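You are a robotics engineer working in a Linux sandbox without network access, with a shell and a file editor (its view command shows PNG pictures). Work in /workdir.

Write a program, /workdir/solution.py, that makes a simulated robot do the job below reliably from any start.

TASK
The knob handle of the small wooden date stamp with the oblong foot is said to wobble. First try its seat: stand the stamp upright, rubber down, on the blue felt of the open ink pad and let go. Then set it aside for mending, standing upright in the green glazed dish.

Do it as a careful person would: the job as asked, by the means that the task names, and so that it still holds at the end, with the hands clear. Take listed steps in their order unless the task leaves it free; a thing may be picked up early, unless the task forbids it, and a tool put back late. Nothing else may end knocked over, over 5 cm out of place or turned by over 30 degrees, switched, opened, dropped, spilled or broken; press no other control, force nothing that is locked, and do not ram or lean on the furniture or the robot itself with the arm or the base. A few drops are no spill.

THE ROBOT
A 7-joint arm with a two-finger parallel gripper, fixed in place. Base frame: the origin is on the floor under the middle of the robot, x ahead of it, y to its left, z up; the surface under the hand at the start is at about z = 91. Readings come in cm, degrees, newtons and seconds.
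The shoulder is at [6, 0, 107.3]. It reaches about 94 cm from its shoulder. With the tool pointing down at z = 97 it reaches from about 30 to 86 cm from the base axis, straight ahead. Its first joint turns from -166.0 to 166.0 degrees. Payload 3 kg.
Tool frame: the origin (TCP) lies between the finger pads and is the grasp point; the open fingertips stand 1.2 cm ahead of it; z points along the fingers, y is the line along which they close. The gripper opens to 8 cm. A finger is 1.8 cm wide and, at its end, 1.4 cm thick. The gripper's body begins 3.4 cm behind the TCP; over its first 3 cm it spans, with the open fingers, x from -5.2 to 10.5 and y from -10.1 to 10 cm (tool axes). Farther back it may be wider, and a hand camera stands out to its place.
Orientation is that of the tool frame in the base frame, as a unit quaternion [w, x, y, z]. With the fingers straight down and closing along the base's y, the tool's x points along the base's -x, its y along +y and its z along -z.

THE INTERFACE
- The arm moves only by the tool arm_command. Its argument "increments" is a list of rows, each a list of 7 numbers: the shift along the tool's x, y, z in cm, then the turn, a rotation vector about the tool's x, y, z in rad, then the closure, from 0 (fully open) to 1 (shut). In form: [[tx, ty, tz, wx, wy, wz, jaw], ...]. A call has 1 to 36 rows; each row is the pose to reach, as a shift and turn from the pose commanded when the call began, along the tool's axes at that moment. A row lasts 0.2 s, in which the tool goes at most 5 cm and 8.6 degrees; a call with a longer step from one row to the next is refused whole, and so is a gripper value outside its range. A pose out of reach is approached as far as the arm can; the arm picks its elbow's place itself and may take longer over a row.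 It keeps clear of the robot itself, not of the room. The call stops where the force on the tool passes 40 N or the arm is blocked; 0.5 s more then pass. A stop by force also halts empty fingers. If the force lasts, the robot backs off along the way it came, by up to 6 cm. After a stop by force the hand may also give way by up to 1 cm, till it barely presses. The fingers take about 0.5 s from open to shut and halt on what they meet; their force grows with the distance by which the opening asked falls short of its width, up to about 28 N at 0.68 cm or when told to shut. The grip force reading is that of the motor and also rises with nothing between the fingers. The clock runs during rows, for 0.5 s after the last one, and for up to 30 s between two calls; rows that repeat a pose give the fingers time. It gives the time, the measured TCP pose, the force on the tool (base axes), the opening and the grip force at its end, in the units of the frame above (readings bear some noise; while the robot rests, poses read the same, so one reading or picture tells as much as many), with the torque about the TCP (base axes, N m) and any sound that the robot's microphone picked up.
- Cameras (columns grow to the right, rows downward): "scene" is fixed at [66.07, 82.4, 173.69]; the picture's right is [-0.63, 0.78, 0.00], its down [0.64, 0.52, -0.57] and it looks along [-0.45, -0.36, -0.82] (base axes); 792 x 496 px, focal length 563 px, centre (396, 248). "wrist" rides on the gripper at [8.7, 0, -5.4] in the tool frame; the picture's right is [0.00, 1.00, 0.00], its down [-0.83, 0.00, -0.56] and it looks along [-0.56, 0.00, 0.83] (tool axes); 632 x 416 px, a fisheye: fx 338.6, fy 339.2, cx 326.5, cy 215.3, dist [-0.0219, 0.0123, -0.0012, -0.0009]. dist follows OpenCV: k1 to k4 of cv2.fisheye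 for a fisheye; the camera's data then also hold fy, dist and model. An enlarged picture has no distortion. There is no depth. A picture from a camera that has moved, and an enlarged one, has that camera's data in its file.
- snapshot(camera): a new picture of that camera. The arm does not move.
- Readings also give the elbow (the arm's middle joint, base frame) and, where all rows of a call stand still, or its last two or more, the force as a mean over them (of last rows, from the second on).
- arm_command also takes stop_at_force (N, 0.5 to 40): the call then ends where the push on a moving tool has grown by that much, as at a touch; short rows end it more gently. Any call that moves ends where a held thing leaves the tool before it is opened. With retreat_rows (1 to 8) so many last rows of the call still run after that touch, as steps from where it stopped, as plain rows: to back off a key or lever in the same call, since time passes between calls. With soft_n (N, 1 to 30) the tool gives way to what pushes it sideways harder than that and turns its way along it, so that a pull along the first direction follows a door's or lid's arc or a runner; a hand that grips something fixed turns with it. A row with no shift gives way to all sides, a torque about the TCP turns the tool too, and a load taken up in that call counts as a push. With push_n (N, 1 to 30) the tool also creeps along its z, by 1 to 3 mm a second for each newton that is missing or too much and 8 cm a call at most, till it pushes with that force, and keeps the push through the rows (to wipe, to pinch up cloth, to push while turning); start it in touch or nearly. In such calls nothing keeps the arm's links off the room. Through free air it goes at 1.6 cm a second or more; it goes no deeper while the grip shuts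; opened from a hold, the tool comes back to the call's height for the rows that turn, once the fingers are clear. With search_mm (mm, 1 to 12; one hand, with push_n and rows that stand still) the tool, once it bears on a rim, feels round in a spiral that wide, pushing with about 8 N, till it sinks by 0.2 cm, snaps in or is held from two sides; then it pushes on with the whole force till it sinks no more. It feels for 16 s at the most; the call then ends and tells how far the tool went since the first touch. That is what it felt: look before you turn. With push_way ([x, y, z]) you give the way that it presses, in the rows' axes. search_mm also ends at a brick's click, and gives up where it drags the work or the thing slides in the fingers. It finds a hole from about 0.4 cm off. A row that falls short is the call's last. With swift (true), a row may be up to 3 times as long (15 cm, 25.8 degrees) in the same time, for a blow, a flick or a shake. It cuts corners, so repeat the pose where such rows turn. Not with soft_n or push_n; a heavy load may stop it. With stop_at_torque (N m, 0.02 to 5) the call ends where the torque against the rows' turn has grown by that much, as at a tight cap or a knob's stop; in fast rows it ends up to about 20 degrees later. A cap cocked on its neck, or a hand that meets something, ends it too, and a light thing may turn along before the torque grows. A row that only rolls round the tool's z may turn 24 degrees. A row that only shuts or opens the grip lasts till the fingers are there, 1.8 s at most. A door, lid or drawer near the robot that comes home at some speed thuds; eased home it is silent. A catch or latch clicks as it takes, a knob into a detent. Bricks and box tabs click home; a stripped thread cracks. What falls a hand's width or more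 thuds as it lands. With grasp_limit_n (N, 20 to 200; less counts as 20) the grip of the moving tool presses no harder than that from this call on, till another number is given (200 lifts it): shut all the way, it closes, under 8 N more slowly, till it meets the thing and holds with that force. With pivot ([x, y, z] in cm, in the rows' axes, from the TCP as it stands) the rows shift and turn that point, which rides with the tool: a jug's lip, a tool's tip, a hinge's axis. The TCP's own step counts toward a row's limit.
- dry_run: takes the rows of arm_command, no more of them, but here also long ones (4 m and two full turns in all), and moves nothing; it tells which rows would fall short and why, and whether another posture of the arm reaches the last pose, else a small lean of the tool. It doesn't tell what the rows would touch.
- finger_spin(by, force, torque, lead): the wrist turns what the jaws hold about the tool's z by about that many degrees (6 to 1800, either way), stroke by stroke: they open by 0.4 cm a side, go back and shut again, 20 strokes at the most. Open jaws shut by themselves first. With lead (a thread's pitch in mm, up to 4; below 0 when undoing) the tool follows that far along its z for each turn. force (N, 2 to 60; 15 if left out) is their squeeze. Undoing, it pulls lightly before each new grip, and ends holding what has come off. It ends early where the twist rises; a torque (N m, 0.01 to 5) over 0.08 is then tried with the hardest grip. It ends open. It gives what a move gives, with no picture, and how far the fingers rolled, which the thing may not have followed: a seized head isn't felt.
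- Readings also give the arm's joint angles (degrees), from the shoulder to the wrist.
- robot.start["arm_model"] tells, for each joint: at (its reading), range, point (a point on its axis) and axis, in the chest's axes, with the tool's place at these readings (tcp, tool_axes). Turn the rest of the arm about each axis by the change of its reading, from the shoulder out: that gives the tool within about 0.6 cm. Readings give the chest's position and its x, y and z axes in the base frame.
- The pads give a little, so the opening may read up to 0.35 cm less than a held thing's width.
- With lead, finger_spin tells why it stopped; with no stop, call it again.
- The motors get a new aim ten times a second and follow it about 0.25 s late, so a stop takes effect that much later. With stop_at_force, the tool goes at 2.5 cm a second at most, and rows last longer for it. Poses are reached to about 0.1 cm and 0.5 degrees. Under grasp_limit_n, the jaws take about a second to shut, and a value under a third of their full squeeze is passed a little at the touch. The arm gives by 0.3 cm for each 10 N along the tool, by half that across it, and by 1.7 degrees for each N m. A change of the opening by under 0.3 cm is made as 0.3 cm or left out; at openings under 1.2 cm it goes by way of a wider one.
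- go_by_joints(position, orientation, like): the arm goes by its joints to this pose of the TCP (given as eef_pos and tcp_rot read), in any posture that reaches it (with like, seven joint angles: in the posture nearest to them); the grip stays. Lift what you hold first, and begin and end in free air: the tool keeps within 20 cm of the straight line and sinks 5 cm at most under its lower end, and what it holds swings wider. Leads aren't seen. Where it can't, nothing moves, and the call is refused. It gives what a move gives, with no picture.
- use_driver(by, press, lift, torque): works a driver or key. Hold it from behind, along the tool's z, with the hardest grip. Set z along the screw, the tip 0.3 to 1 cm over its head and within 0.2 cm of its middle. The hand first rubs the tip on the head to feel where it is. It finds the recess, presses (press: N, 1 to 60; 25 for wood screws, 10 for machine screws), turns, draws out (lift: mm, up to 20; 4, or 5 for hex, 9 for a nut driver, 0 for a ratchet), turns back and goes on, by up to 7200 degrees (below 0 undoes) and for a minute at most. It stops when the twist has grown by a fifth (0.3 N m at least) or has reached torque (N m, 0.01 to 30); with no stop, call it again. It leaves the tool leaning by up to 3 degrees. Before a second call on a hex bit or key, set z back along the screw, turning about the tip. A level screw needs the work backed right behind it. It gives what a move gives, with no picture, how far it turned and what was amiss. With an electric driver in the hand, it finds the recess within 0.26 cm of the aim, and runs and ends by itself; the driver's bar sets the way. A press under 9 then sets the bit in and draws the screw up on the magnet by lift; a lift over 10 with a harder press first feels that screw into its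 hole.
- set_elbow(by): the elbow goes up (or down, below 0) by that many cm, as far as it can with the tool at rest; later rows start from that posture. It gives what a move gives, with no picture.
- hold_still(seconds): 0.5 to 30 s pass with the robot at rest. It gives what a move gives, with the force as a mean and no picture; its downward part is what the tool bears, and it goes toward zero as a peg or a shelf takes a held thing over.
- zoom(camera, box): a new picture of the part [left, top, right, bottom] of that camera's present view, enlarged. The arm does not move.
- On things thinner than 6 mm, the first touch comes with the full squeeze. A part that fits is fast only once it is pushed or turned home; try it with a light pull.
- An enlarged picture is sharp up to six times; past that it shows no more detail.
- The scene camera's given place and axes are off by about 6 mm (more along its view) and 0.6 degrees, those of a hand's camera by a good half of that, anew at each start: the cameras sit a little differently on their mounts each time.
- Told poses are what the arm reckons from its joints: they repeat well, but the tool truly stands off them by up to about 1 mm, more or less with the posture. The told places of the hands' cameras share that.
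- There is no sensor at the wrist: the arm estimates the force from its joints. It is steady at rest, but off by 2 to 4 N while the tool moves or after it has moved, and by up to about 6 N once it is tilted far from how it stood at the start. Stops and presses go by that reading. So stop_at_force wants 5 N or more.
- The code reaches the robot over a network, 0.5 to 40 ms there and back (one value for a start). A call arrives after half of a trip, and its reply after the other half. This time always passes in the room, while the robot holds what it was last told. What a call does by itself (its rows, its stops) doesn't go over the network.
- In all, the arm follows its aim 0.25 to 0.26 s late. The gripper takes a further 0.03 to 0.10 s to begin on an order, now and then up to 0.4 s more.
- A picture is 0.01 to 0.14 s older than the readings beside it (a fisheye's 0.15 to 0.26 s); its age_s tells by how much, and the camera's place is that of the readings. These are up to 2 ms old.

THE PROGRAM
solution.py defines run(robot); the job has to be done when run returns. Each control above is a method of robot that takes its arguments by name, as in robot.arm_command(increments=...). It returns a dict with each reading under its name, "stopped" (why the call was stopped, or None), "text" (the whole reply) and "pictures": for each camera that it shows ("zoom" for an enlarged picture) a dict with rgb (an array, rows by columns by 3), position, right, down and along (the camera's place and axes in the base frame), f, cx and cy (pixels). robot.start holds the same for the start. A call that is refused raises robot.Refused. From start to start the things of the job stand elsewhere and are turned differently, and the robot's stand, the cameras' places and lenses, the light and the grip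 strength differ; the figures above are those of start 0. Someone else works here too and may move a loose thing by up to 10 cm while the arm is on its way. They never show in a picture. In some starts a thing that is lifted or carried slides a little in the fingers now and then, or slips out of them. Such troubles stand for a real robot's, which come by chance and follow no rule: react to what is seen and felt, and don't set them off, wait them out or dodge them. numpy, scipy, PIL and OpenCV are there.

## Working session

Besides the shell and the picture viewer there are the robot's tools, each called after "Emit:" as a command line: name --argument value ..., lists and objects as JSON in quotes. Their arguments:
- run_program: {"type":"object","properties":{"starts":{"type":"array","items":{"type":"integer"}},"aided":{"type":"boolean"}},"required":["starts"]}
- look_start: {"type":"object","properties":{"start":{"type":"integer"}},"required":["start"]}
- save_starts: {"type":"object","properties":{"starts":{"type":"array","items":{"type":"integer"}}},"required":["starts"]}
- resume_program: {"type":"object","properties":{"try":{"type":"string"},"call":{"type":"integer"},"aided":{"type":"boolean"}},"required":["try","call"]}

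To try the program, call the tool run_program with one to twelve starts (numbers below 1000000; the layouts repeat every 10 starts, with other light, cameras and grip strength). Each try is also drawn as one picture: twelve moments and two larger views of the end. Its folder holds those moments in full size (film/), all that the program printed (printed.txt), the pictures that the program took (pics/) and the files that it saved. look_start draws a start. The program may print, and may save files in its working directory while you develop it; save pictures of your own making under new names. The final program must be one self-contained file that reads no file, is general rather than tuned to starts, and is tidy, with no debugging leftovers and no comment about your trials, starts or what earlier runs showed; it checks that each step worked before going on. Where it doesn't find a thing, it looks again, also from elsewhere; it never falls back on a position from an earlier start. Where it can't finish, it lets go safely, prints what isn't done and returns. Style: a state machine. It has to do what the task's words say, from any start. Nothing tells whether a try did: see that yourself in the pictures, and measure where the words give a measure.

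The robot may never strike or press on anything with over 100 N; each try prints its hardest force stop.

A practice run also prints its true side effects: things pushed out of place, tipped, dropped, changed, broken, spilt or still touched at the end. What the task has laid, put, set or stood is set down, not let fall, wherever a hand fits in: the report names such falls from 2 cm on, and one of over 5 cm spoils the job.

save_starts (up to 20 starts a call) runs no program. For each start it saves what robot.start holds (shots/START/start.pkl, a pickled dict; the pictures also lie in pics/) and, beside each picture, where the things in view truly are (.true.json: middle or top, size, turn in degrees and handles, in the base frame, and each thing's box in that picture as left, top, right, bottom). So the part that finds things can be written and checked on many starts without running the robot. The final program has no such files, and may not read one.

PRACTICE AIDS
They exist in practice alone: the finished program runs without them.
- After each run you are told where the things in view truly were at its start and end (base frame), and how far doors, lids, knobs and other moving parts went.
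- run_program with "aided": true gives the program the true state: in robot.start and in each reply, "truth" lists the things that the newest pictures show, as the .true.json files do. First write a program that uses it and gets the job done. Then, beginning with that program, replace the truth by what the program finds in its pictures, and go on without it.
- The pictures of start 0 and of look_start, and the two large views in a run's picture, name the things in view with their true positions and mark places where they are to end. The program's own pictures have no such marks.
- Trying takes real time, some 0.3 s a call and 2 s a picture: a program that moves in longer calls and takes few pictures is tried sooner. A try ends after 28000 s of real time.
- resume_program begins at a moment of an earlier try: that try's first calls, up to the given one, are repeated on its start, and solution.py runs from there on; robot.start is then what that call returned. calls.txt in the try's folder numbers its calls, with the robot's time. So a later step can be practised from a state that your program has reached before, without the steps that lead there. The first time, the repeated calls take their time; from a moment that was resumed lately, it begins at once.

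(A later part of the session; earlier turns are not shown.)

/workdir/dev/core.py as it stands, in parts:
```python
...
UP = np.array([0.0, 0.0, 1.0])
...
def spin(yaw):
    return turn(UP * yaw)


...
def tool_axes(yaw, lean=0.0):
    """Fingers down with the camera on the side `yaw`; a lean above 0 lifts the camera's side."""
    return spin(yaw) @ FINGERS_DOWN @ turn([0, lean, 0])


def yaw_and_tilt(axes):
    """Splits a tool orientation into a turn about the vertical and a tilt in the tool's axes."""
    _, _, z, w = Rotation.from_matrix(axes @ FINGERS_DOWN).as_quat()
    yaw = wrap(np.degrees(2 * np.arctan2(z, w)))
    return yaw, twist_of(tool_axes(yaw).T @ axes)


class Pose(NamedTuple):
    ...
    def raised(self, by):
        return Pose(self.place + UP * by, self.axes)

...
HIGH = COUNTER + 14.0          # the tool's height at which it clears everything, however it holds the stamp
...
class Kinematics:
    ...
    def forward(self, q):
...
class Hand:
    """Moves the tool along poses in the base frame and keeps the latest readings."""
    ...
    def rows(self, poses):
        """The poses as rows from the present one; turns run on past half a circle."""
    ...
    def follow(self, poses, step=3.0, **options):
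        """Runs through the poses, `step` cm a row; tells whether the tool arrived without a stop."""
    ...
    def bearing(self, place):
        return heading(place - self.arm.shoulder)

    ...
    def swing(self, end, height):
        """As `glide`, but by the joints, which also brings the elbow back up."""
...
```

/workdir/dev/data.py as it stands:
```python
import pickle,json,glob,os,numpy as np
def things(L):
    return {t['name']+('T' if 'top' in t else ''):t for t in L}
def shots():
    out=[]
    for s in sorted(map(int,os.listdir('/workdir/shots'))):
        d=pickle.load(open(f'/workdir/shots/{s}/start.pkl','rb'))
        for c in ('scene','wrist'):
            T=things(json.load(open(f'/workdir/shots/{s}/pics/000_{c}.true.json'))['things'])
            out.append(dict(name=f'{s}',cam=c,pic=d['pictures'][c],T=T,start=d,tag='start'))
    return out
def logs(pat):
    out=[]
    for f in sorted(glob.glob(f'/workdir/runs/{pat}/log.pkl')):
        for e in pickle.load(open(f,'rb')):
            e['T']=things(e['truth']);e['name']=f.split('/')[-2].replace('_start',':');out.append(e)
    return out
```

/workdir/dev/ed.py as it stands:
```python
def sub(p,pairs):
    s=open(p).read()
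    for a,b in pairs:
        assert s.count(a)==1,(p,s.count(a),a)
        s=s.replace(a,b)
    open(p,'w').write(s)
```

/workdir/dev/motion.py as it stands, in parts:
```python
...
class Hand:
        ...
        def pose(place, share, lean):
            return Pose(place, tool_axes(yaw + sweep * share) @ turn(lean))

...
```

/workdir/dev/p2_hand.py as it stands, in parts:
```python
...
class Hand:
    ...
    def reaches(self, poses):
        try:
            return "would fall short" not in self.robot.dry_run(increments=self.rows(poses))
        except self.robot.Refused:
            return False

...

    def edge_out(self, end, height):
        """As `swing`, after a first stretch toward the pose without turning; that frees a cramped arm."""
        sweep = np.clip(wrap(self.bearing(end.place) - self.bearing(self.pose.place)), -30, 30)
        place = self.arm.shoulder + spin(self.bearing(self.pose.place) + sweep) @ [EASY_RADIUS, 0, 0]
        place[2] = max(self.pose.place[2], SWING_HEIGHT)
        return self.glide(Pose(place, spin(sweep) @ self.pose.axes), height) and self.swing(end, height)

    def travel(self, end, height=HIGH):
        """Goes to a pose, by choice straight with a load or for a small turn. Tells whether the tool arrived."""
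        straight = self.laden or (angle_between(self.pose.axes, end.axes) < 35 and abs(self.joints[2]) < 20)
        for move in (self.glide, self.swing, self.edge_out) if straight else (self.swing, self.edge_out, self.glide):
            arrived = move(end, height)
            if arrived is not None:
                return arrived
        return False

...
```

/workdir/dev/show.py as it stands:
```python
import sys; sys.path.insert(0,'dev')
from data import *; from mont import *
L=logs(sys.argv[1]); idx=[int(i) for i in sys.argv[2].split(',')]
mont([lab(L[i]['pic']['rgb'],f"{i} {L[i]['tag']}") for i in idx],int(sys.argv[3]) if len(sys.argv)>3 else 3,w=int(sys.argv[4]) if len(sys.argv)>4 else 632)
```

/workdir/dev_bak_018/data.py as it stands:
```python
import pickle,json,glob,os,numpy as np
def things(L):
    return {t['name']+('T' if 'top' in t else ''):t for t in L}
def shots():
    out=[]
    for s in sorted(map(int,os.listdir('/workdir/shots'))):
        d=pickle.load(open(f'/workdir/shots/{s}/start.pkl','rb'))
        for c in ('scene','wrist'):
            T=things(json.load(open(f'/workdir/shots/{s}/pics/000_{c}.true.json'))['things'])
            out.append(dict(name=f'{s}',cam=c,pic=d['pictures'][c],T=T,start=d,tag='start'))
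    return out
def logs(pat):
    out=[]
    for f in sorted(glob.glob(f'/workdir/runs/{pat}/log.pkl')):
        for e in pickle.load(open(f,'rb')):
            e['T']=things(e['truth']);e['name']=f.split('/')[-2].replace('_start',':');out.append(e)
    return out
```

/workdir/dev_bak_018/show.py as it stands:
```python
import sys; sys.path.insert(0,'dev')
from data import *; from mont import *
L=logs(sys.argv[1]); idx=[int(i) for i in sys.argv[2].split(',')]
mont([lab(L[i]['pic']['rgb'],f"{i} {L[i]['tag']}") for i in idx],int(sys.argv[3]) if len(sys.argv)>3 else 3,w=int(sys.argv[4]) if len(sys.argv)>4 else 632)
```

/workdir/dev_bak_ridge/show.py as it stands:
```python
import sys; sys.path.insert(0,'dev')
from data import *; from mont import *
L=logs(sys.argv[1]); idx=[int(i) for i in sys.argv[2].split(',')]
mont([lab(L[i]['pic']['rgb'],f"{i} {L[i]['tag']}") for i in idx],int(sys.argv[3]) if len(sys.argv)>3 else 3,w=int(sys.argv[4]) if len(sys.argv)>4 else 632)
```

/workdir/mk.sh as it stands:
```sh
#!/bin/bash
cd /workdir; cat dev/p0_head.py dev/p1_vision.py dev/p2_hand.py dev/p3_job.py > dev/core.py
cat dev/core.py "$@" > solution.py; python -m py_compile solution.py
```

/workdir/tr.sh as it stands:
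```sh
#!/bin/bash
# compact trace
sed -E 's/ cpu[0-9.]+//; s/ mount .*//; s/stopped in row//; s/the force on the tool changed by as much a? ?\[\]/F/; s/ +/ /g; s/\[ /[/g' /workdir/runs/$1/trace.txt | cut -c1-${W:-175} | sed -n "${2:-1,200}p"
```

View /workdir/dev/a.png

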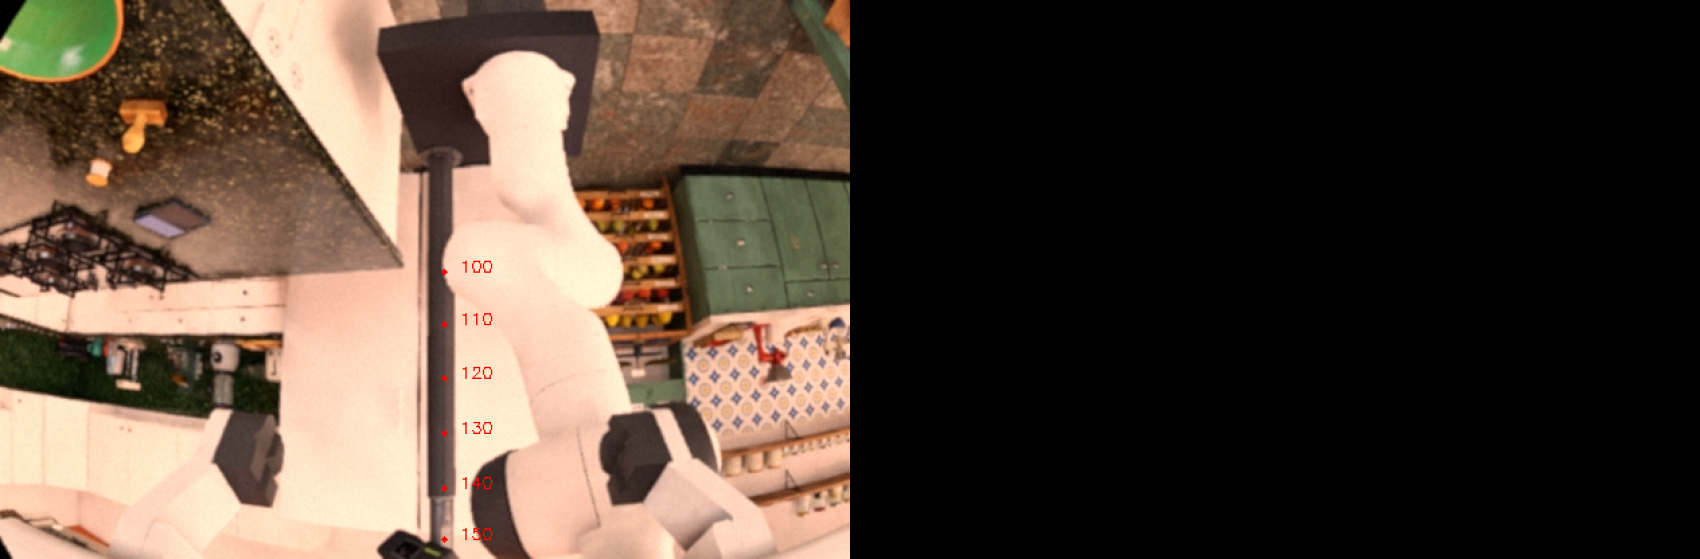

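```bash
cd /workdir && cat > dev/x_probe.py <<'E'

def run(robot):
    h=Hand(robot); p=h.pose
    for dz in (-5,-9,-13,-16):
      for d in [(40,10,0),(40,0,0),(35,20,0)]:
            way=[p.raised(dz)]+[Pose(p.place+UP*dz+np.array(d)*s,p.axes) for s in np.arange(1,9)/8]
            print(dz,d,robot.dry_run(increments=h.rows(way))['text'][:130].replace('\n',' '))
    print(h.follow([p.raised(-13)]),h.joints)
    for k in range(1,9):
        print(h.follow([Pose(p.place+[5*k,1.2*k,-13],p.axes)]),h.pose.place,h.joints,h.stopped)
    print(h.swing(Pose(np.array([30,50,115.]),tool_axes(220)),HIGH),h.joints)
E
./mk.sh dev/x_probe.py
```

```text
(no output)
```

Emit:
run_program --starts '[48]' --aided true

```text
start 48: the program ran to its end; ended at 10 s after 22 calls; force stops 0; side effects: none; picture: runs/023_start48/film.png
truly, at the start (base frame, cm): date stamp middle [15.1, 63.6, 94.5], turned -29.0 degrees; ink pad top [12.5, 89.4, 92.4], turned 173.0 degrees; quince bowl top [38.5, 46.5, 91.7], turned 66.0 degrees
truly, at the end (base frame, cm): date stamp middle [15.1, 63.6, 94.5], turned -29.0 degrees; ink pad top [12.5, 89.4, 92.4], turned 173.0 degrees; quince bowl top [38.5, 46.5, 91.7], turned 66.0 degrees; green glazed dish middle [38.5, 46.5, 94.1], turned 66.0 degrees
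-5 (40, 10, 0) would fall short: row 5, 6, 7, 8, 9 (row 5: the arm would meet the robot's body; short by 4.0 cm and 0.0 degrees; another posture 
-5 (40, 0, 0) would fall short: row 4, 5, 6, 7, 8, 9 (row 4: the arm would meet the robot's body; short by 2.0 cm and 0.0 degrees; another postu
-5 (35, 20, 0) would fall short: row 5, 6, 7, 8, 9 (row 5: the arm would meet the robot's body; short by 2.8 cm and 0.0 degrees; another posture 
-9 (40, 10, 0) would fall short: row 5, 6, 7, 8, 9 (row 5: the arm would meet the robot's body; short by 3.2 cm and 0.0 degrees; another posture 
-9 (40, 0, 0) would fall short: row 4, 5, 6, 7, 8, 9 (row 4: the arm would meet the robot's body; short by 2.9 cm and 0.0 degrees; another postu
-9 (35, 20, 0) would fall short: row 6, 7, 8, 9 (row 6: the arm would meet the robot's body; short by 5.0 cm and 0.0 degrees; another posture of 
-13 (40, 10, 0) would fall short: row 4, 5, 6, 7, 8, 9 (row 4: the arm would meet the robot's body; short by 1.6 cm and 0.0 degrees; another postu
-13 (40, 0, 0) would fall short: row 4, 5, 6, 7, 8, 9 (row 4: the arm would meet the robot's body; short by 2.0 cm and 0.0 degrees; another postu
-13 (35, 20, 0) would fall short: row 6, 7, 8, 9 (row 6: the arm would meet the robot's body; short by 3.0 cm and 0.0 degrees; another posture of 
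-16 (40, 10, 0) would fall short: row 5, 6, 7, 8, 9 (row 5: the arm would meet the robot's body; short by 4.0 cm and 0.0 degrees; another posture 
-16 (40, 0, 0) would fall short: row 4, 5, 6, 7, 8, 9 (row 4: the arm would meet the robot's body; short by 2.0 cm and 0.0 degrees; another postu
-16 (35, 20, 0) would fall short: row 6, 7, 8, 9 (row 6: the arm would meet the robot's body; short by 2.3 cm and 0.0 degrees; another posture of 
True [41.3, -46.6, 68.1, 128.8, 43.8, 77.4, 89.1]
True [-14.68  40.87 108.04] [33.3, -55.6, 66.4, 130.4, 49.8, 83.4, 77.9] None
True [ -9.75  42.01 108.05] [18.6, -74.8, 64.2, 130.2, 61.7, 98.8, 62.7] None
True [ -4.71  43.18 108.08] [2.0, -93.4, 58.9, 129.2, 72.1, 116.1, 49.6] None
False [ -1.03  44.14 108.01] [-6.4, -98.6, 56.8, 128.5, 75.2, 121.2, 43.5] None
False [ -0.92  44.23 108.02] [-6.6, -98.5, 56.9, 128.4, 75.2, 121.0, 43.4] None
False [ -0.8  44.2 108. ] [-6.6, -98.4, 56.9, 128.5, 75.1, 121.0, 43.3] None
False [ -0.7   44.2  108.01] [-6.7, -98.4, 56.9, 128.5, 75.1, 120.9, 43.2] None
False [ -0.7   44.2  108.01] [-6.7, -98.4, 56.9, 128.5, 75.1, 120.9, 43.2] None
None [-6.7, -98.4, 56.9, 128.5, 75.1, 120.9, 43.2]
```

```bash
cd /workdir && head -12 runs/023_start48/printed.txt
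```

```text
-5 (40, 10, 0) would fall short: row 5, 6, 7, 8, 9 (row 5: the arm would meet the robot's body; short by 4.0 cm and 0.0 degrees; another posture 
-5 (40, 0, 0) would fall short: row 4, 5, 6, 7, 8, 9 (row 4: the arm would meet the robot's body; short by 2.0 cm and 0.0 degrees; another postu
-5 (35, 20, 0) would fall short: row 5, 6, 7, 8, 9 (row 5: the arm would meet the robot's body; short by 2.8 cm and 0.0 degrees; another posture 
-9 (40, 10, 0) would fall short: row 5, 6, 7, 8, 9 (row 5: the arm would meet the robot's body; short by 3.2 cm and 0.0 degrees; another posture 
-9 (40, 0, 0) would fall short: row 4, 5, 6, 7, 8, 9 (row 4: the arm would meet the robot's body; short by 2.9 cm and 0.0 degrees; another postu
-9 (35, 20, 0) would fall short: row 6, 7, 8, 9 (row 6: the arm would meet the robot's body; short by 5.0 cm and 0.0 degrees; another posture of 
-13 (40, 10, 0) would fall short: row 4, 5, 6, 7, 8, 9 (row 4: the arm would meet the robot's body; short by 1.6 cm and 0.0 degrees; another postu
-13 (40, 0, 0) would fall short: row 4, 5, 6, 7, 8, 9 (row 4: the arm would meet the robot's body; short by 2.0 cm and 0.0 degrees; another postu
-13 (35, 20, 0) would fall short: row 6, 7, 8, 9 (row 6: the arm would meet the robot's body; short by 3.0 cm and 0.0 degrees; another posture of 
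-16 (40, 10, 0) would fall short: row 5, 6, 7, 8, 9 (row 5: the arm would meet the robot's body; short by 4.0 cm and 0.0 degrees; another posture 
-16 (40, 0, 0) would fall short: row 4, 5, 6, 7, 8, 9 (row 4: the arm would meet the robot's body; short by 2.0 cm and 0.0 degrees; another postu
-16 (35, 20, 0) would fall short: row 6, 7, 8, 9 (row 6: the arm would meet the robot's body; short by 2.3 cm and 0.0 degrees; another posture of 
```

Emit:
save_starts --starts '[608,618,628,638,648,658,668,678,688,698,601,611,621,631,609,619,629,607,617,600]'

```text
shots/608: start.pkl, pics/000_scene.true.json, pics/000_wrist.true.json
shots/618: start.pkl, pics/000_scene.true.json, pics/000_wrist.true.json
shots/628: start.pkl, pics/000_scene.true.json, pics/000_wrist.true.json
shots/638: start.pkl, pics/000_scene.true.json, pics/000_wrist.true.json
shots/648: start.pkl, pics/000_scene.true.json, pics/000_wrist.true.json
shots/658: start.pkl, pics/000_scene.true.json, pics/000_wrist.true.json
shots/668: start.pkl, pics/000_scene.true.json, pics/000_wrist.true.json
shots/678: start.pkl, pics/000_scene.true.json, pics/000_wrist.true.json
shots/688: start.pkl, pics/000_scene.true.json, pics/000_wrist.true.json
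shots/698: start.pkl, pics/000_scene.true.json, pics/000_wrist.true.json
shots/601: start.pkl, pics/000_scene.true.json, pics/000_wrist.true.json
shots/611: start.pkl, pics/000_scene.true.json, pics/000_wrist.true.json
shots/621: start.pkl, pics/000_scene.true.json, pics/000_wrist.true.json
shots/631: start.pkl, pics/000_scene.true.json, pics/000_wrist.true.json
shots/609: start.pkl, pics/000_scene.true.json, pics/000_wrist.true.json
shots/619: start.pkl, pics/000_scene.true.json, pics/000_wrist.true.json
shots/629: start.pkl, pics/000_scene.true.json, pics/000_wrist.true.json
shots/607: start.pkl, pics/000_scene.true.json, pics/000_wrist.true.json
shots/617: start.pkl, pics/000_scene.true.json, pics/000_wrist.true.json
shots/600: start.pkl, pics/000_scene.true.json, pics/000_wrist.true.json
```

```bash
cd /workdir; python - <<'E'
import pickle,os,numpy as np,collections
R=collections.defaultdict(list)
for s in sorted(map(int,os.listdir('shots'))):
    d=pickle.load(open(f'shots/{s}/start.pkl','rb')); R[s%10].append((round(d['eef_pos'][0]),round(d['eef_pos'][1]),round(d['joint angles'][2])))
for k in sorted(R): print(k,' '.join('%d,%d/%d'%r for r in sorted(R[k])))
E
```

```text
0 8,45/19 9,38/10 27,49/1 28,40/0 28,40/1 31,46/0 32,37/1 33,18/4 36,14/4
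1 -6,41/25 -5,45/37 -1,45/41 10,47/14 10,55/8 25,41/-4 29,32/-1 30,38/2 34,18/5 39,28/0 44,12/2 48,9/1
2 4,38/22 12,54/2 25,44/2 30,46/1 36,35/2 40,11/1 46,13/2 48,21/1
3 8,40/14 33,22/2 35,15/4 38,36/2 41,3/2 41,18/2 45,23/3 54,4/1
4 8,41/16 9,51/20 13,38/2 27,37/-7 29,48/2 37,35/1 47,0/0 48,16/2
5 29,38/2 29,48/2 33,38/1 35,20/1 38,31/0 40,10/2 47,26/1 47,27/1
6 10,40/8 14,44/2 15,48/2 25,30/34 25,35/-1 25,47/1 27,40/-10 38,11/3
7 0,48/41 4,41/25 14,40/2 25,31/-9 31,44/1 35,31/2 37,20/3 37,28/2 40,9/2 50,13/1
8 -20,40/58 -16,38/54 -13,47/34 -7,38/14 -6,37/16 -6,48/49 -5,41/27 -4,41/29 9,54/8 17,41/1 17,53/1 21,47/1 27,48/1 29,44/2 31,30/3 38,22/4 40,36/2 44,32/0
9 -4,48/55 -2,45/42 5,40/24 15,47/0 16,41/0 23,41/0 26,35/-3 37,19/2 38,17/3 40,16/3 48,23/1
```

```bash
cd /workdir && python - <<'E'
import pickle,os
for s in sorted(map(int,os.listdir('shots'))):
    d=pickle.load(open(f'shots/{s}/start.pkl','rb'))
    if d['eef_pos'][0]<0: print(s,d['eef_pos'],d['joint angles'],d['elbow'])
E
cat > dev/x_probe.py <<'E'

def run(robot):
    h=Hand(robot); p=h.pose; b0=h.bearing(p.place); import re
    def at(b,r,z,yaw=None,lean=0): return Pose(h.arm.shoulder*[1,1,0]+spin(b)@[r,0,z],tool_axes(180+b-b0-20,lean))
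    for b1,rin,z,lean in product((165,185),(4,9,14),(120,126,132),(0,-30)):
        way=[at((b0+b1)/2,46,p.place[2]),at(b1,42,p.place[2]),at(b1,30,z),at(b1,20,z,lean=lean/2),at(b1,rin,z,lean=lean)]+[at(b,rin,z,lean=lean) for b in np.linspace(b1,80,5)[1:]]+[at(75,25,z,lean=lean/2),at(70,40,z),at(70,50,118)]
        t=robot.dry_run(increments=h.rows(way))['text']
        print(b1,rin,z,lean,t[:110].replace('would fall short: ','').replace('\n',' '))
E
./mk.sh dev/x_probe.py
```

```text
1 [-4.74, 44.77, 111.04] [62.5, -21.3, 37.1, 130.5, 13.7, 67.4, 92.3] [-0.91, -2.38, 139.09]
18 [-4.42, 41.2, 115.73] [70.0, -28.2, 28.7, 130.5, 13.6, 75.0, 92.2] [-0.61, -6.69, 138.61]
28 [-6.16, 37.45, 114.57] [88.8, -31.2, 16.1, 137.0, 8.6, 73.3, 100.2] [3.52, -9.5, 138.4]
38 [-7.03, 37.88, 120.79] [91.4, -29.8, 13.8, 127.1, 6.8, 82.0, 102.5] [4.22, -8.8, 138.7]
48 [-19.71, 39.65, 121.03] [40.3, -44.3, 58.5, 113.0, 36.7, 93.3, 92.1] [-12.99, -6.9, 132.91]
51 [-5.64, 40.65, 117.83] [75.8, -27.7, 24.8, 128.0, 11.5, 77.8, 95.5] [0.69, -6.99, 138.79]
58 [-4.63, 40.78, 117.8] [71.5, -28.7, 27.0, 128.2, 12.9, 78.1, 92.9] [-0.3, -7.11, 138.52]
609 [-1.99, 45.28, 117.96] [49.6, -26.0, 42.0, 121.6, 17.4, 78.8, 85.3] [-3.59, -2.78, 138.41]
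611 [-1.17, 44.97, 120.15] [49.1, -26.7, 40.6, 119.2, 17.1, 82.0, 84.0] [-3.69, -2.99, 138.38]
618 [-13.25, 46.67, 114.06] [76.0, -11.9, 33.8, 119.3, 7.0, 70.8, 106.9] [1.6, 1.3, 139.6]
658 [-6.42, 47.61, 114.92] [49.5, -19.6, 48.9, 120.2, 15.3, 73.5, 92.3] [-2.3, -0.19, 138.89]
668 [-16.37, 37.67, 121.0] [36.1, -55.3, 53.8, 117.6, 42.3, 99.6, 82.6] [-16.7, -8.29, 129.3]
900079 [-4.45, 48.3, 113.69] [39.6, -22.0, 55.4, 121.1, 18.9, 72.7, 87.2] [-4.09, 0.41, 138.3]
```

Emit:
run_program --starts '[48]' --aided true

```text
start 48: the program ran to its end; ended at 0 s after 36 calls; force stops 0; side effects: none; picture: runs/025_start48/film.png
truly, at the start (base frame, cm): date stamp middle [15.1, 63.6, 94.5], turned -29.0 degrees; ink pad top [12.5, 89.4, 92.4], turned 173.0 degrees; quince bowl top [38.5, 46.5, 91.7], turned 66.0 degrees
truly, at the end (base frame, cm): date stamp middle [15.1, 63.6, 94.5], turned -29.0 degrees; ink pad top [12.5, 89.4, 92.4], turned 173.0 degrees; quince bowl top [38.5, 46.5, 91.7], turned 66.0 degrees
e arm would meet the robot's body; short by 3.9 c
165 14 120 -30 row 4, 5, 6, 7, 8, 9, 10, 11, 12 (row 4: the arm would meet the robot's body; short by 2.7 c
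165 14 126 0 row 4, 5, 6, 7, 8, 9, 10, 11, 12 (row 4: the arm would meet the robot's body; short by 3.9 c
165 14 126 -30 row 4, 5, 6, 7, 8, 9, 10, 11, 12 (row 4: the arm would meet the robot's body; short by 2.7 c
165 14 132 0 row 4, 5, 6, 7, 8, 9, 10, 11, 12 (row 4: the arm would meet the robot's body; short by 3.9 c
165 14 132 -30 row 4, 5, 6, 7, 8, 9, 10, 11, 12 (row 4: the arm would meet the robot's body; short by 2.7 c
185 4 120 0 row 12 (row 12: the arm would meet the robot's body; short by 2.6 cm and 0.0 degrees; anothe
185 4 120 -30 row 12 (row 12: the arm would meet the robot's body; short by 2.6 cm and 0.0 degrees; anothe
185 4 126 0 row 11, 12 (row 11: the arm would meet the robot's body; short by 2.5 cm and 1.0 degrees; an
185 4 126 -30 row 10, 11, 12 (row 10: the arm would meet the robot's body; short by 15.8 cm and 12.0 degre
185 4 132 0 row 10, 11, 12 (row 10: the arm would meet the robot's body; short by 7.2 cm and 2.0 degrees
185 4 132 -30 row 8, 9, 10, 11, 12 (row 8: the arm would meet the robot's body; short by 0.9 cm and 14.0 d
185 9 120 0 row 12 (row 12: the arm would meet the robot's body; short by 2.5 cm and 0.0 degrees; anothe
185 9 120 -30 row 9, 10, 11, 12 (row 9: the arm would meet the robot's body; short by 2.6 cm and 16.0 degr
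185 9 126 0 row 11, 12 (row 11: the arm would meet the robot's body; short by 1.8 cm and 1.0 degrees; an
185 9 126 -30 row 8, 9, 10, 11, 12 (row 8: the arm would meet the robot's body; short by 2.2 cm and 14.0 d
185 9 132 0 row 10, 11, 12 (row 10: the arm would meet the robot's body; short by 7.5 cm and 2.0 degrees
185 9 132 -30 row 8, 9, 10, 11, 12 (row 8: the arm would meet the robot's body; short by 4.0 cm and 26.0 d
185 14 120 0 row 12 (row 12: the arm would meet the robot's body; short by 2.5 cm and 0.0 degrees; anothe
185 14 120 -30 row 7, 8, 9, 10, 11, 12 (row 7: the arm would meet the robot's body; short by 1.6 cm and 7.0
185 14 126 0 row 10, 11, 12 (row 10: the arm would meet the robot's body; short by 8.2 cm and 3.0 degrees
185 14 126 -30 row 7, 8, 9, 10, 11, 12 (row 7: the arm would meet the robot's body; short by 1.4 cm and 6.0
185 14 132 0 row 9, 10, 11, 12 (row 9: the arm would meet the robot's body; short by 3.3 cm and 14.0 degr
185 14 132 -30 row 7, 8, 9, 10, 11, 12 (row 7: the arm would meet the robot's body; short by 1.4 cm and 6.0
```

```bash
cd /workdir && head -14 runs/024_start48/printed.txt
```

```text
head: cannot open 'runs/024_start48/printed.txt' for reading: No such file or directory
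```

```bash
cd /workdir && cat > dev/x_probe.py <<'E'

def run(robot):
    h=Hand(robot); p=h.pose; b0=h.bearing(p.place); np.set_printoptions(precision=0,suppress=True,linewidth=200)
    def at(b,r,z,yaw=None,lean=0): return Pose(h.arm.shoulder*[1,1,0]+spin(b)@[r,0,z],tool_axes(180+b-b0-20,lean))
    b1,rin,z=185,11,120
    way=[at((b0+b1)/2,46,p.place[2]),at(b1,42,p.place[2]),at(b1,30,z),at(b1,20,z),at(b1,rin,z)]+[at(b,rin,z) for b in np.linspace(b1,80,5)[1:]]+[at(75,25,z),at(70,40,z),at(70,50,118)]
    for i,w in enumerate(way):
        ok=h.follow([w]); q=np.radians([h.joints]); print(i,ok,h.pose.place,np.array(h.joints),h.arm.forward(q)[2][0][[3,5]].ravel(),h.stopped)
        if i>=4:
            r=h.swing(Pose(np.array([30,45,118.]),tool_axes(220)),HIGH)
            if r is not None: print('swing',r,h.joints); break
E
./mk.sh dev/x_probe.py
```

```text
(no output)
```

Emit:
run_program --starts '[48,668]' --aided true

```text
start 48: the program ran to its end; ended at 12 s after 6 calls; force stops 0; side effects: none; picture: runs/026_start48/film.png
truly, at the start (base frame, cm): date stamp middle [15.1, 63.6, 94.5], turned -29.0 degrees; ink pad top [12.5, 89.4, 92.4], turned 173.0 degrees; quince bowl top [38.5, 46.5, 91.7], turned 66.0 degrees
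truly, at the end (base frame, cm): date stamp middle [15.1, 63.6, 94.5], turned -29.0 degrees; ink pad top [12.5, 89.4, 92.4], turned 173.0 degrees; quince bowl top [38.5, 46.5, 91.7], turned 66.0 degrees; green glazed dish middle [38.5, 46.5, 94.1], turned 66.0 degrees; wick reel middle [33.9, 79.3, 92.5], turned -45.0 degrees
0 True [-35.  20. 121.] [ 63. -57.  57. 113.  46. 102. 104.] [-11. -18. 128. -32.  12. 142.] None
1 True [-36.  -4. 121.] [ 92. -69.  51. 119.  50. 110.  96.] [  1. -28. 123. -29. -10. 142.] None
2 True [-24.  -3. 120.] [103. -79.  38. 136.  42. 114.  89.] [  8. -30. 120. -18.  -9. 141.] None
3 True [-14.  -2. 120.] [108. -88.  27. 144.  31. 119.  84.] [ 12. -31. 116.  -9.  -9. 141.] None
4 True [ -5.  -1. 120.] [113. -94.  15. 149.  18. 124.  80.] [ 16. -30. 113.  -0.  -8. 141.] None
swing True [61.0, -9.4, 0.8, 113.3, 0.0, 76.3, 21.9]

start 668: the program ran to its end; ended at 12 s after 6 calls; force stops 0; side effects: none; picture: runs/026_start668/film.png
truly, at the start (base frame, cm): date stamp middle [15.1, 63.6, 94.5], turned -29.0 degrees; ink pad top [12.5, 89.4, 92.4], turned 173.0 degrees; quince bowl top [38.5, 46.5, 91.7], turned 66.0 degrees
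truly, at the end (base frame, cm): date stamp middle [15.1, 63.6, 94.5], turned -29.0 degrees; ink pad top [12.5, 89.4, 92.4], turned 173.0 degrees; quince bowl top [38.5, 46.5, 91.7], turned 66.0 degrees; green glazed dish middle [38.5, 46.5, 94.1], turned 66.0 degrees; wick reel middle [33.9, 79.3, 92.5], turned -45.0 degrees
0 True [-35.  21. 121.] [ 55. -66.  55. 113.  52. 109.  97.] [-15. -18. 124. -32.  12. 142.] None
1 True [-36.  -4. 121.] [ 85. -76.  49. 118.  55. 117.  89.] [ -3. -29. 120. -30. -10. 142.] None
2 True [-24.  -3. 120.] [ 95. -85.  38. 135.  45. 120.  81.] [  4. -31. 116. -19. -10. 141.] None
3 True [-14.  -2. 120.] [106. -88.  27. 144.  32. 120.  80.] [ 11. -31. 115.  -9.  -9. 141.] None
4 True [ -5.  -1. 120.] [110. -95.  15. 149.  18. 125.  75.] [ 15. -31. 113.  -1.  -9. 141.] None
swing True [60.7, -9.3, 1.1, 113.0, 0.1, 76.6, 21.9]
```

```bash
cd /workdir && python - <<'E'
import sys; sys.path.insert(0,'dev')
from ed import sub
s=open('dev/p2_hand.py').read()
old=s[s.index('    def edge_out('):s.index('    def travel(')]
sub('dev/p2_hand.py',[
(old,'''    def unhook(self, end, height):
        """As `swing`, for an arm that lies behind the stand's mast: first round its back and in over the shoulder."""
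        bearing, yaw = self.bearing(self.pose.place), yaw_and_tilt(self.pose.axes)[0]
        if self.laden or bearing < 90:
            return None
        for behind, inner, level in product((185, 200), (11, 6, 15), (120, 117, 124)):
            stops = [((bearing + behind) / 2, 46), (behind, 42), (behind, 30), (behind, 20), (behind, inner)]
            way = [Pose(self.arm.shoulder * [1, 1, 0] + spin(angle) @ [radius, 0, level],
                        tool_axes(yaw + angle - bearing)) for angle, radius in stops]
            if self.reaches(way):
                return self.follow(way) and self.swing(end, height)
        return None

'''),
('''        for move in (self.glide, self.swing, self.edge_out) if straight else (self.swing, self.edge_out, self.glide):
''','''        moves = [self.glide, self.swing] if straight else [self.swing, self.glide]
        for move in moves + [self.unhook]:
'''),
])
E
./mk.sh dev/dbg.py; awk 'length>120{print FILENAME": "FNR": "length}' dev/p[0-3]*.py
```

```text
(no output)
```

Emit:
run_program --starts '[48,668,618,658,900079,60,61,62,63,64,65,66]' --aided true

```text
start 48: the program ran to its end; ended at 114 s after 84 calls; force stops 0; side effects: none; picture: runs/027_start48/film.png
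truly, at the start (base frame, cm): date stamp middle [15.1, 63.6, 94.5], turned -29.0 degrees; ink pad top [12.5, 89.4, 92.4], turned 173.0 degrees; quince bowl top [38.5, 46.5, 91.7], turned 66.0 degrees
truly, at the end (base frame, cm): date stamp middle [38.5, 46.7, 95.2], turned -37.0 degrees; ink pad top [12.5, 89.4, 92.4], turned 173.0 degrees; quince bowl top [38.5, 46.5, 91.7], turned 66.0 degrees; green glazed dish middle [38.5, 46.5, 94.1], turned 66.0 degrees; wick reel middle [33.9, 79.3, 92.5], turned -45.0 degrees
Done: the stamp stood free on the felt and now stands in the dish.

start 668: the program ran to its end; ended at 123 s after 88 calls; force stops 0; side effects: date stamp tipped; picture: runs/027_start668/film.png
truly, at the start (base frame, cm): date stamp middle [15.1, 63.6, 94.5], turned -29.0 degrees; ink pad top [12.5, 89.4, 92.4], turned 173.0 degrees; quince bowl top [38.5, 46.5, 91.7], turned 66.0 degrees
truly, at the end (base frame, cm): date stamp middle [36.9, 58.4, 92.5], turned 152.0 degrees; ink pad top [12.4, 89.4, 92.4], turned 173.0 degrees; quince bowl top [38.5, 46.5, 91.7], turned 66.0 degrees; green glazed dish middle [38.5, 46.5, 94.1], turned 66.0 degrees; wick reel middle [33.9, 79.3, 92.5], turned -45.0 degrees; ink pad middle [11.9, 85.8, 91.8], turned 173.0 degrees
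The stamp slipped out of the fingers; looking for it.
Not done: standing the stamp in the dish (the arm finds no way to take the stamp there).

start 618: the program ran to its end; ended at 108 s after 79 calls; force stops 0; side effects: none; picture: runs/027_start618/film.png
truly, at the start (base frame, cm): date stamp middle [15.1, 63.6, 94.5], turned -29.0 degrees; ink pad top [12.5, 89.4, 92.4], turned 173.0 degrees; quince bowl top [38.5, 46.5, 91.7], turned 66.0 degrees
truly, at the end (base frame, cm): date stamp middle [38.6, 46.7, 95.2], turned -38.0 degrees; ink pad top [12.5, 89.4, 92.4], turned 173.0 degrees; quince bowl top [38.5, 46.5, 91.7], turned 66.0 degrees; green glazed dish middle [38.5, 46.5, 94.1], turned 66.0 degrees; wick reel middle [33.9, 79.3, 92.5], turned -45.0 degrees
Done: the stamp stood free on the felt and now stands in the dish.

start 658: the program ran to its end; ended at 196 s after 319 calls; force stops 0; side effects: date stamp tipped; date stamp on the floor; picture: runs/027_start658/film.png
truly, at the start (base frame, cm): date stamp middle [15.0, 63.6, 94.5], turned -29.0 degrees; ink pad top [12.4, 89.4, 92.4], turned 173.0 degrees; quince bowl top [38.5, 46.5, 91.7], turned 66.0 degrees
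truly, at the end (base frame, cm): ink pad top [12.4, 89.4, 92.4], turned 173.0 degrees; quince bowl top [38.5, 46.5, 91.7], turned 66.0 degrees; green glazed dish middle [38.5, 46.5, 94.1], turned 66.0 degrees
The stamp slipped out of the fingers; looking for it.
Not done: standing the stamp in the dish (not found: stamp).

start 900079: the program ran to its end; ended at 99 s after 78 calls; force stops 0; side effects: none; picture: runs/027_start900079/film.png
truly, at the start (base frame, cm): date stamp middle [18.7, 39.1, 94.5], turned -153.0 degrees; ink pad top [16.1, 82.9, 92.4], turned 91.0 degrees; quince bowl top [55.6, 40.9, 91.7], turned -25.0 degrees; wick reel middle [32.0, 60.2, 92.5], turned -45.0 degrees
truly, at the end (base frame, cm): date stamp middle [55.9, 41.2, 95.2], turned -138.0 degrees; ink pad top [16.1, 83.0, 92.4], turned 91.0 degrees; quince bowl top [55.6, 40.9, 91.7], turned -25.0 degrees; green glazed dish middle [55.6, 40.9, 94.1], turned -25.0 degrees; wick reel middle [32.0, 60.2, 92.5], turned -45.0 degrees
Done: the stamp stood free on the felt and now stands in the dish.

start 60: the program ran to its end; ended at 90 s after 75 calls; force stops 0; side effects: none; picture: runs/027_start60/film.png
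truly, at the start (base frame, cm): date stamp middle [33.7, 47.2, 94.5], turned -117.0 degrees; ink pad top [2.0, 72.4, 92.4], turned -171.0 degrees; quince bowl top [57.4, 41.7, 91.7], turned -31.0 degrees; ink pad middle [2.6, 68.8, 91.8], turned -171.0 degrees; wick reel middle [25.0, 66.7, 92.5], turned 0.0 degrees
truly, at the end (base frame, cm): date stamp middle [56.7, 41.3, 95.2], turned 139.0 degrees; ink pad top [2.0, 72.4, 92.4], turned -171.0 degrees; quince bowl top [57.4, 41.7, 91.7], turned -31.0 degrees; green glazed dish middle [57.4, 41.7, 94.1], turned -31.0 degrees
Done: the stamp stood free on the felt and now stands in the dish.

start 61: the program ran to its end; ended at 90 s after 75 calls; force stops 0; side effects: none; picture: runs/027_start61/film.png
truly, at the start (base frame, cm): date stamp middle [34.2, 32.8, 94.5], turned 140.0 degrees; ink pad top [0.2, 69.4, 92.4], turned 3.0 degrees; quince bowl top [56.2, 35.7, 91.7], turned 66.0 degrees; green glazed dish middle [56.2, 35.7, 94.1], turned 66.0 degrees
truly, at the end (base frame, cm): date stamp middle [55.5, 35.5, 95.2], turned 122.0 degrees; ink pad top [0.2, 69.4, 92.4], turned 3.0 degrees; quince bowl top [56.2, 35.7, 91.7], turned 66.0 degrees; green glazed dish middle [56.2, 35.7, 94.1], turned 66.0 degrees; wick reel middle [49.1, 64.1, 92.5], turned -45.0 degrees
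Done: the stamp stood free on the felt and now stands in the dish.

start 62: the program ran to its end; ended at 114 s after 83 calls; force stops 0; side effects: none; picture: runs/027_start62/film.png
truly, at the start (base frame, cm): date stamp middle [34.6, 41.0, 94.5], turned 69.0 degrees; ink pad top [49.6, 75.9, 92.4], turned 65.0 degrees; quince bowl top [73.7, 53.3, 91.7], turned 155.0 degrees
truly, at the end (base frame, cm): date stamp middle [73.8, 53.3, 95.2], turned -139.0 degrees; ink pad top [49.6, 75.9, 92.4], turned 65.0 degrees; quince bowl top [73.7, 53.3, 91.7], turned 155.0 degrees; green glazed dish middle [73.7, 53.3, 94.1], turned 155.0 degrees; wick reel middle [57.7, 62.5, 92.5], turned -45.0 degrees
Done: the stamp stood free on the felt and now stands in the dish.

start 63: the program ran to its end; ended at 93 s after 82 calls; force stops 0; side effects: none; picture: runs/027_start63/film.png
truly, at the start (base frame, cm): date stamp middle [37.7, 29.5, 94.5], turned 120.0 degrees; ink pad top [16.0, 54.1, 92.4], turned -101.0 degrees; quince bowl top [67.5, 38.5, 91.7], turned 108.0 degrees; ink pad middle [19.5, 53.5, 91.8], turned -101.0 degrees; wick reel middle [51.9, 66.0, 92.5], turned -45.0 degrees; green glazed dish middle [67.5, 38.5, 94.1], turned 108.0 degrees
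truly, at the end (base frame, cm): date stamp middle [67.4, 38.3, 95.2], turned 33.0 degrees; quince bowl top [67.5, 38.5, 91.7], turned 108.0 degrees; green glazed dish middle [67.5, 38.5, 94.1], turned 108.0 degrees; wick reel middle [51.9, 66.0, 92.5], turned -45.0 degrees
Done: the stamp stood free on the felt and now stands in the dish.

start 64: the program ran to its end; ended at 85 s after 77 calls; force stops 0; side effects: none; picture: runs/027_start64/film.png
truly, at the start (base frame, cm): date stamp middle [45.8, 42.0, 94.5], turned 96.0 degrees; ink pad top [34.1, 69.8, 92.4], turned -125.0 degrees; quince bowl top [58.0, 20.0, 91.7], turned 150.0 degrees; green glazed dish middle [58.0, 20.0, 94.1], turned 150.0 degrees
truly, at the end (base frame, cm): date stamp middle [57.9, 19.5, 95.2], turned 6.0 degrees; ink pad top [34.1, 69.8, 92.4], turned -125.0 degrees; quince bowl top [58.0, 20.0, 91.7], turned 150.0 degrees; green glazed dish middle [58.0, 20.0, 94.1], turned 150.0 degrees
Done: the stamp stood free on the felt and now stands in the dish.

start 65: the program ran to its end; ended at 90 s after 75 calls; force stops 0; side effects: none; picture: runs/027_start65/film.png
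truly, at the start (base frame, cm): date stamp middle [51.6, 8.7, 94.5], turned 116.0 degrees; ink pad top [46.0, 48.8, 92.4], turned 1.0 degrees; quince bowl top [66.2, -13.0, 91.7], turned 122.0 degrees; wick reel middle [62.4, 15.0, 92.5], turned -90.0 degrees; green glazed dish middle [66.2, -13.0, 94.1], turned 122.0 degrees
truly, at the end (base frame, cm): date stamp middle [65.8, -13.0, 95.2], turned 120.0 degrees; ink pad top [45.9, 48.8, 92.4], turned 1.0 degrees; quince bowl top [66.2, -13.0, 91.7], turned 122.0 degrees; green glazed dish middle [66.2, -13.0, 94.1], turned 122.0 degrees; wick reel middle [62.4, 15.0, 92.5], turned -90.0 degrees
Done: the stamp stood free on the felt and now stands in the dish.

start 66: the program ran to its end; ended at 99 s after 80 calls; force stops 0; side effects: none; picture: runs/027_start66/film.png
truly, at the start (base frame, cm): date stamp middle [40.6, 43.6, 94.5], turned -157.0 degrees; ink pad top [21.9, 74.6, 92.4], turned -15.0 degrees; quince bowl top [70.8, 41.9, 91.7], turned -82.0 degrees; ink pad middle [22.8, 78.1, 91.8], turned -15.0 degrees
truly, at the end (base frame, cm): date stamp middle [70.4, 41.8, 95.2], turned 127.0 degrees; quince bowl top [70.8, 41.9, 91.7], turned -82.0 degrees; green glazed dish middle [70.8, 41.9, 94.1], turned -82.0 degrees; wick reel middle [52.5, 53.6, 92.5], turned -45.0 degrees
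Done: the stamp stood free on the felt and now stands in the dish.
```

```bash
cd /workdir; ./tr.sh 027_start668 | grep -v "dry:\|REFUSED"; echo; ./tr.sh 027_start658 1,22; grep -c "dry:" runs/027_start658/trace.txt; grep "dry:\|REFUSED" runs/027_start658/trace.txt | cut -c1-150 | sed -E 's/[0-9]+/N/g' | sort | uniq -c | sort -rn | head -5;  python dev/show.py 027_start668 -6,-5,-4,-3,-2,-1 3 500
```

```text
survey->INSPECT c12 t21 pic3 None felt0.4 dish0.4 gap8.0 z115.4 lean30 q[84 39 6 60 -12 52 -163]
 fit [14.9 63.52 91.11] n2 tilt0 match0.88
inspect->PICK c19 t29 pic5 None err[-0.21 -0.07 0.11] dyaw-1 tilt0/0 true[15.1, 63.6, 94.5] gap8.0 z112.8 lean0 q[78 14 0 92 0 74 -87]
pick->CARRY c28 t43 pic8 felt err[-0.14 -0.06 0.06] dyaw-1 tilt0/1 true[15.1, 63.6, 99.4] felt0.2 gap2.06 z99.6 lean39 q[81 12 -2 124 -62 13 -103]
carry->CARRY c32 t46 pic10 felt err[-0.07 -0.09 0.01] dyaw-1 tilt0/1 true[12.3, 89.5, 99.5] felt0.2 gap2.06 z99.7 lean39 q[74 60 23 53 -34 32 -161]
carry->CARRY c34 t47 pic11 felt err[-0.1 -0.04 0.03] dyaw-1 tilt2/1 true[12.3, 89.6, 97.9] felt0.2 gap2.06 z98.1 lean39 q[74 62 23 52 -34 31 -160]
carry->SET_DOWN c35 t47 pic12 felt err[-0.11 -0.04 0.03] dyaw-1 tilt2/1 true[12.3, 89.6, 97.9] felt0.2 gap2.06 z98.1 lean39 q[74 62 23 52 -34 31 -160]
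 stop: 15: F [12.39, 89.55, 95.89] [-0.6, 3.5, 0.1] gap 1.9
set_down->INSPECT c41 t56 pic12 felt err[-0.03 -0.04 -0.15] dyaw0 tilt2/0 true[12.4, 89.6, 95.9] felt0.1 gap8.0 z96.3 lean39 q[74 63 22 53 -35 29 -160]
 fit [12.45 89.75 92.55] n2 tilt4 match0.82
inspect->PICK c52 t72 pic14 felt err[-0.2 -0.09 0.14] dyaw-0 tilt0/0 true[12.4, 89.6, 95.9] felt0.1 gap8.0 z110.1 lean-20 q[80 36 3 68 7 58 -26]
pick->CARRY c62 t88 pic17 dish err[-0.02 -0.13 0.23] dyaw1 tilt0/7 true[12.2, 89.7, 102.3] dish0.2 gap2.26 z102.8 lean35 q[84 60 6 44 -12 42 -168]
 stop: 14: the held thing left the tool; the command [] [28.66, 62.45, 102.9] [-0.7, 3.3, 0.7] gap 0.0
carry->CARRY c66 t92 pic19 dish err[-24.5 31.41 3.34] dyaw22 tilt0/90 true[36.7, 58.1, 92.7] dish0.2 gap0.0 z102.9 lean35 q[77 12 -9 123 -18 10 -155]
carry->SLIPPED c66 t92 pic19 dish err[-24.5 31.41 3.34] dyaw22 tilt0/90 true[36.7, 58.1, 92.7] dish0.2 gap0.0 z102.9 lean35 q[77 12 -9 123 -18 10 -155]
slipped->INSPECT c67 t94 pic19 dish err[-8.31 4.03 10.16] dyaw2 tilt1/91 true[36.9, 58.4, 92.5] dish0.2 gap0.0 z102.9 lean35 q[77 12 -9 123 -18 11 -155]
 fit [38.11 60.19 93.52] n2 tilt34 match0.48
 fit [38. 61.03 91.58] n3 tilt37 match0.53
 fit [38.34 61.43 92.4 ] n4 tilt91 match0.68
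inspect->PICK c86 t119 pic24 dish err[-0.23 -0.05 -0.18] dyaw-0 tilt91/91 true[36.9, 58.4, 92.5] dish0.3 gap8.0 z109.4 lean-0 q[65 23 -1 83 0 74 109]
pick->GIVE_UP c87 t119 pic25 counter err[-0.23 -0.05 -0.18] dyaw-0 tilt91/91 true[36.9, 58.4, 92.5] gap8.0 z109.4 lean-0 q[65 23 -1 83 0 74 109]
give_up-> c87 t119 pic25 counter err[-0.23 -0.05 -0.18] dyaw-0 tilt91/91 true[36.9, 58.4, 92.5] gap8.0 z109.4 lean-0 q[65 23 -1 83 0 74 109]

survey->INSPECT c8 t13 pic3 None felt0.2 dish0.4 gap8.01 z115.4 lean30 q[84 36 3 64 -10 50 -164]
 fit [15.07 63.41 91.12] n2 tilt1 match0.87
inspect->PICK c15 t21 pic5 None err[0.04 -0.15 0.12] dyaw-0 tilt0/0 true[15.0, 63.6, 94.5] gap8.01 z113.0 lean-0 q[78 11 0 96 0 73 -72]
pick->CARRY c24 t36 pic8 felt err[-0.04 -0.07 -0.13] dyaw2 tilt0/2 true[15.1, 63.5, 99.6] felt0.1 gap1.9 z99.6 lean39 q[80 12 -2 124 -62 13 -104]
carry->CARRY c28 t39 pic10 felt err[0.14 -0.09 -0.05] dyaw1 tilt1/12 true[12.3, 89.4, 99.4] felt0.1 gap1.85 z99.4 lean39 q[74 60 23 53 -34 32 -160]
carry->CARRY c30 t40 pic11 felt err[0.13 -0.08 -0.05] dyaw-0 tilt8/12 true[12.3, 88.9, 98.0] felt0.1 gap1.85 z98.0 lean39 q[73 60 22 56 -35 30 -158]
carry->SET_DOWN c31 t40 pic12 felt err[0.13 -0.14 -0.06] dyaw0 tilt8/12 true[12.3, 88.9, 98.0] felt0.1 gap1.85 z98.0 lean39 q[73 60 22 56 -35 30 -158]
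 stop: 13: F [12.26, 88.91, 96.1] [-0.2, -0.1, 0.5] gap 1.85
set_down->INSPECT c37 t49 pic12 felt err[-0.03 -0.93 0.1 ] dyaw0 tilt9/0 true[12.4, 89.7, 95.9] felt0.1 gap7.98 z96.5 lean39 q[74 61 22 56 -36 29 -158]
 fit [12.56 89.82 92.53] n2 tilt3 match0.83
inspect->PICK c48 t65 pic14 felt err[0.04 -0.11 0.13] dyaw-1 tilt0/0 true[12.4, 89.7, 95.9] felt0.1 gap7.98 z110.1 lean-20 q[81 36 2 68 8 58 -26]
pick->CARRY c58 t82 pic17 dish err[0.07 0.03 -0.11] dyaw1 tilt0/3 true[12.3, 89.5, 102.6] dish0.1 gap1.85 z102.7 lean35 q[83 60 8 44 -14 42 -168]
 stop: 14: the held thing left the tool; the command [] [28.21, 63.58, 102.71] [-0.6, 0.0, 0.3] gap 0.0
carry->CARRY c62 t85 pic19 dish err[-12.26 45.29 1.03] dyaw47 tilt0/6 true[24.7, 44.3, 95.0] dish0.1 gap0.0 z102.7 lean35 q[76 14 -6 121 -16 10 -157]
carry->SLIPPED c62 t85 pic19 dish err[-12.26 45.29 1.03] dyaw47 tilt0/6 true[24.7, 44.3, 95.0] dish0.1 gap0.0 z102.7 lean35 q[76 14 -6 121 -16 10 -157]
slipped->INSPECT c63 t87 pic19 dish err[10.31 36.17 101.09] dyaw-19 tilt0/91 true[17.9, 27.2, 1.5] dish0.1 gap0.0 z102.7 lean35 q[76 14 -6 121 -16 10 -157]
inspect->SURVEY c69 t94 pic20 dish err[10.31 36.17 101.09] dyaw-19 tilt0/91 true[17.9, 27.2, 1.5] dish0.1 gap8.01 z107.7 lean0 q[69 26 1 81 -1 73 -169]
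survey->INSPECT c70 t94 pic21 dish err[10.31 36.17 101.09] dyaw-19 tilt0/91 true[17.9, 27.2, 1.5] felt0.1 dish0.1 gap8.01 z107.7 lean0 q[69 26 1 81 -1 73 -169]
inspect->SURVEY c74 t98 pic22 dish err[10.31 36.17 101.09] dyaw-19 tilt0/91 true[17.9, 27.2, 1.5] dish0.1 gap8.01 z107.8 lean15 q[70 46 2 53 -4 66 -168]
survey->INSPECT c75 t98 pic23 dish err[10.31 36.17 101.09] dyaw-19 tilt0/91 true[17.9, 27.2, 1.5] felt0.1 dish0.1 gap8.01 z107.8 lean15 q[70 46 2 53 -4 66 -168]
inspect->SURVEY c79 t102 pic24 dish err[10.31 36.17 101.09] dyaw-19 tilt0/91 true[17.9, 27.2, 1.5] dish0.1 gap8.01 z107.6 lean0 q[62 10 5 105 -1 65 -173]
survey->SURVEY c84 t106 pic26 dish err[10.31 36.17 101.09] dyaw-19 tilt0/91 true[17.9, 27.2, 1.5] felt0.1 dish0.3 gap8.01 z118.9 lean0 q[53 24 -5 69 2 87 -177]
152
    144    dry: would fall short: row N, N, N, N, N (row N: the arm would meet the robot's body; short by N.N cm and N.N degrees; another posture of the a
      8    REFUSED go_by_joints it found no way there; nothing moved
      4    dry: would fall short: row N (row N: the arm would meet the robot's body; short by N.N cm and N.N degrees; another posture of the arm reaches the
      2    dry: would fall short: row N, N, N, N (row N: the arm would meet the robot's body; short by N.N cm and N.N degrees; another posture of the arm re
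      1    dry: would fall short: row N, N, N, N, N (row N: the arm would meet the robot's body; short by N.N cm and N.N degrees; no clear posture reaches t
```

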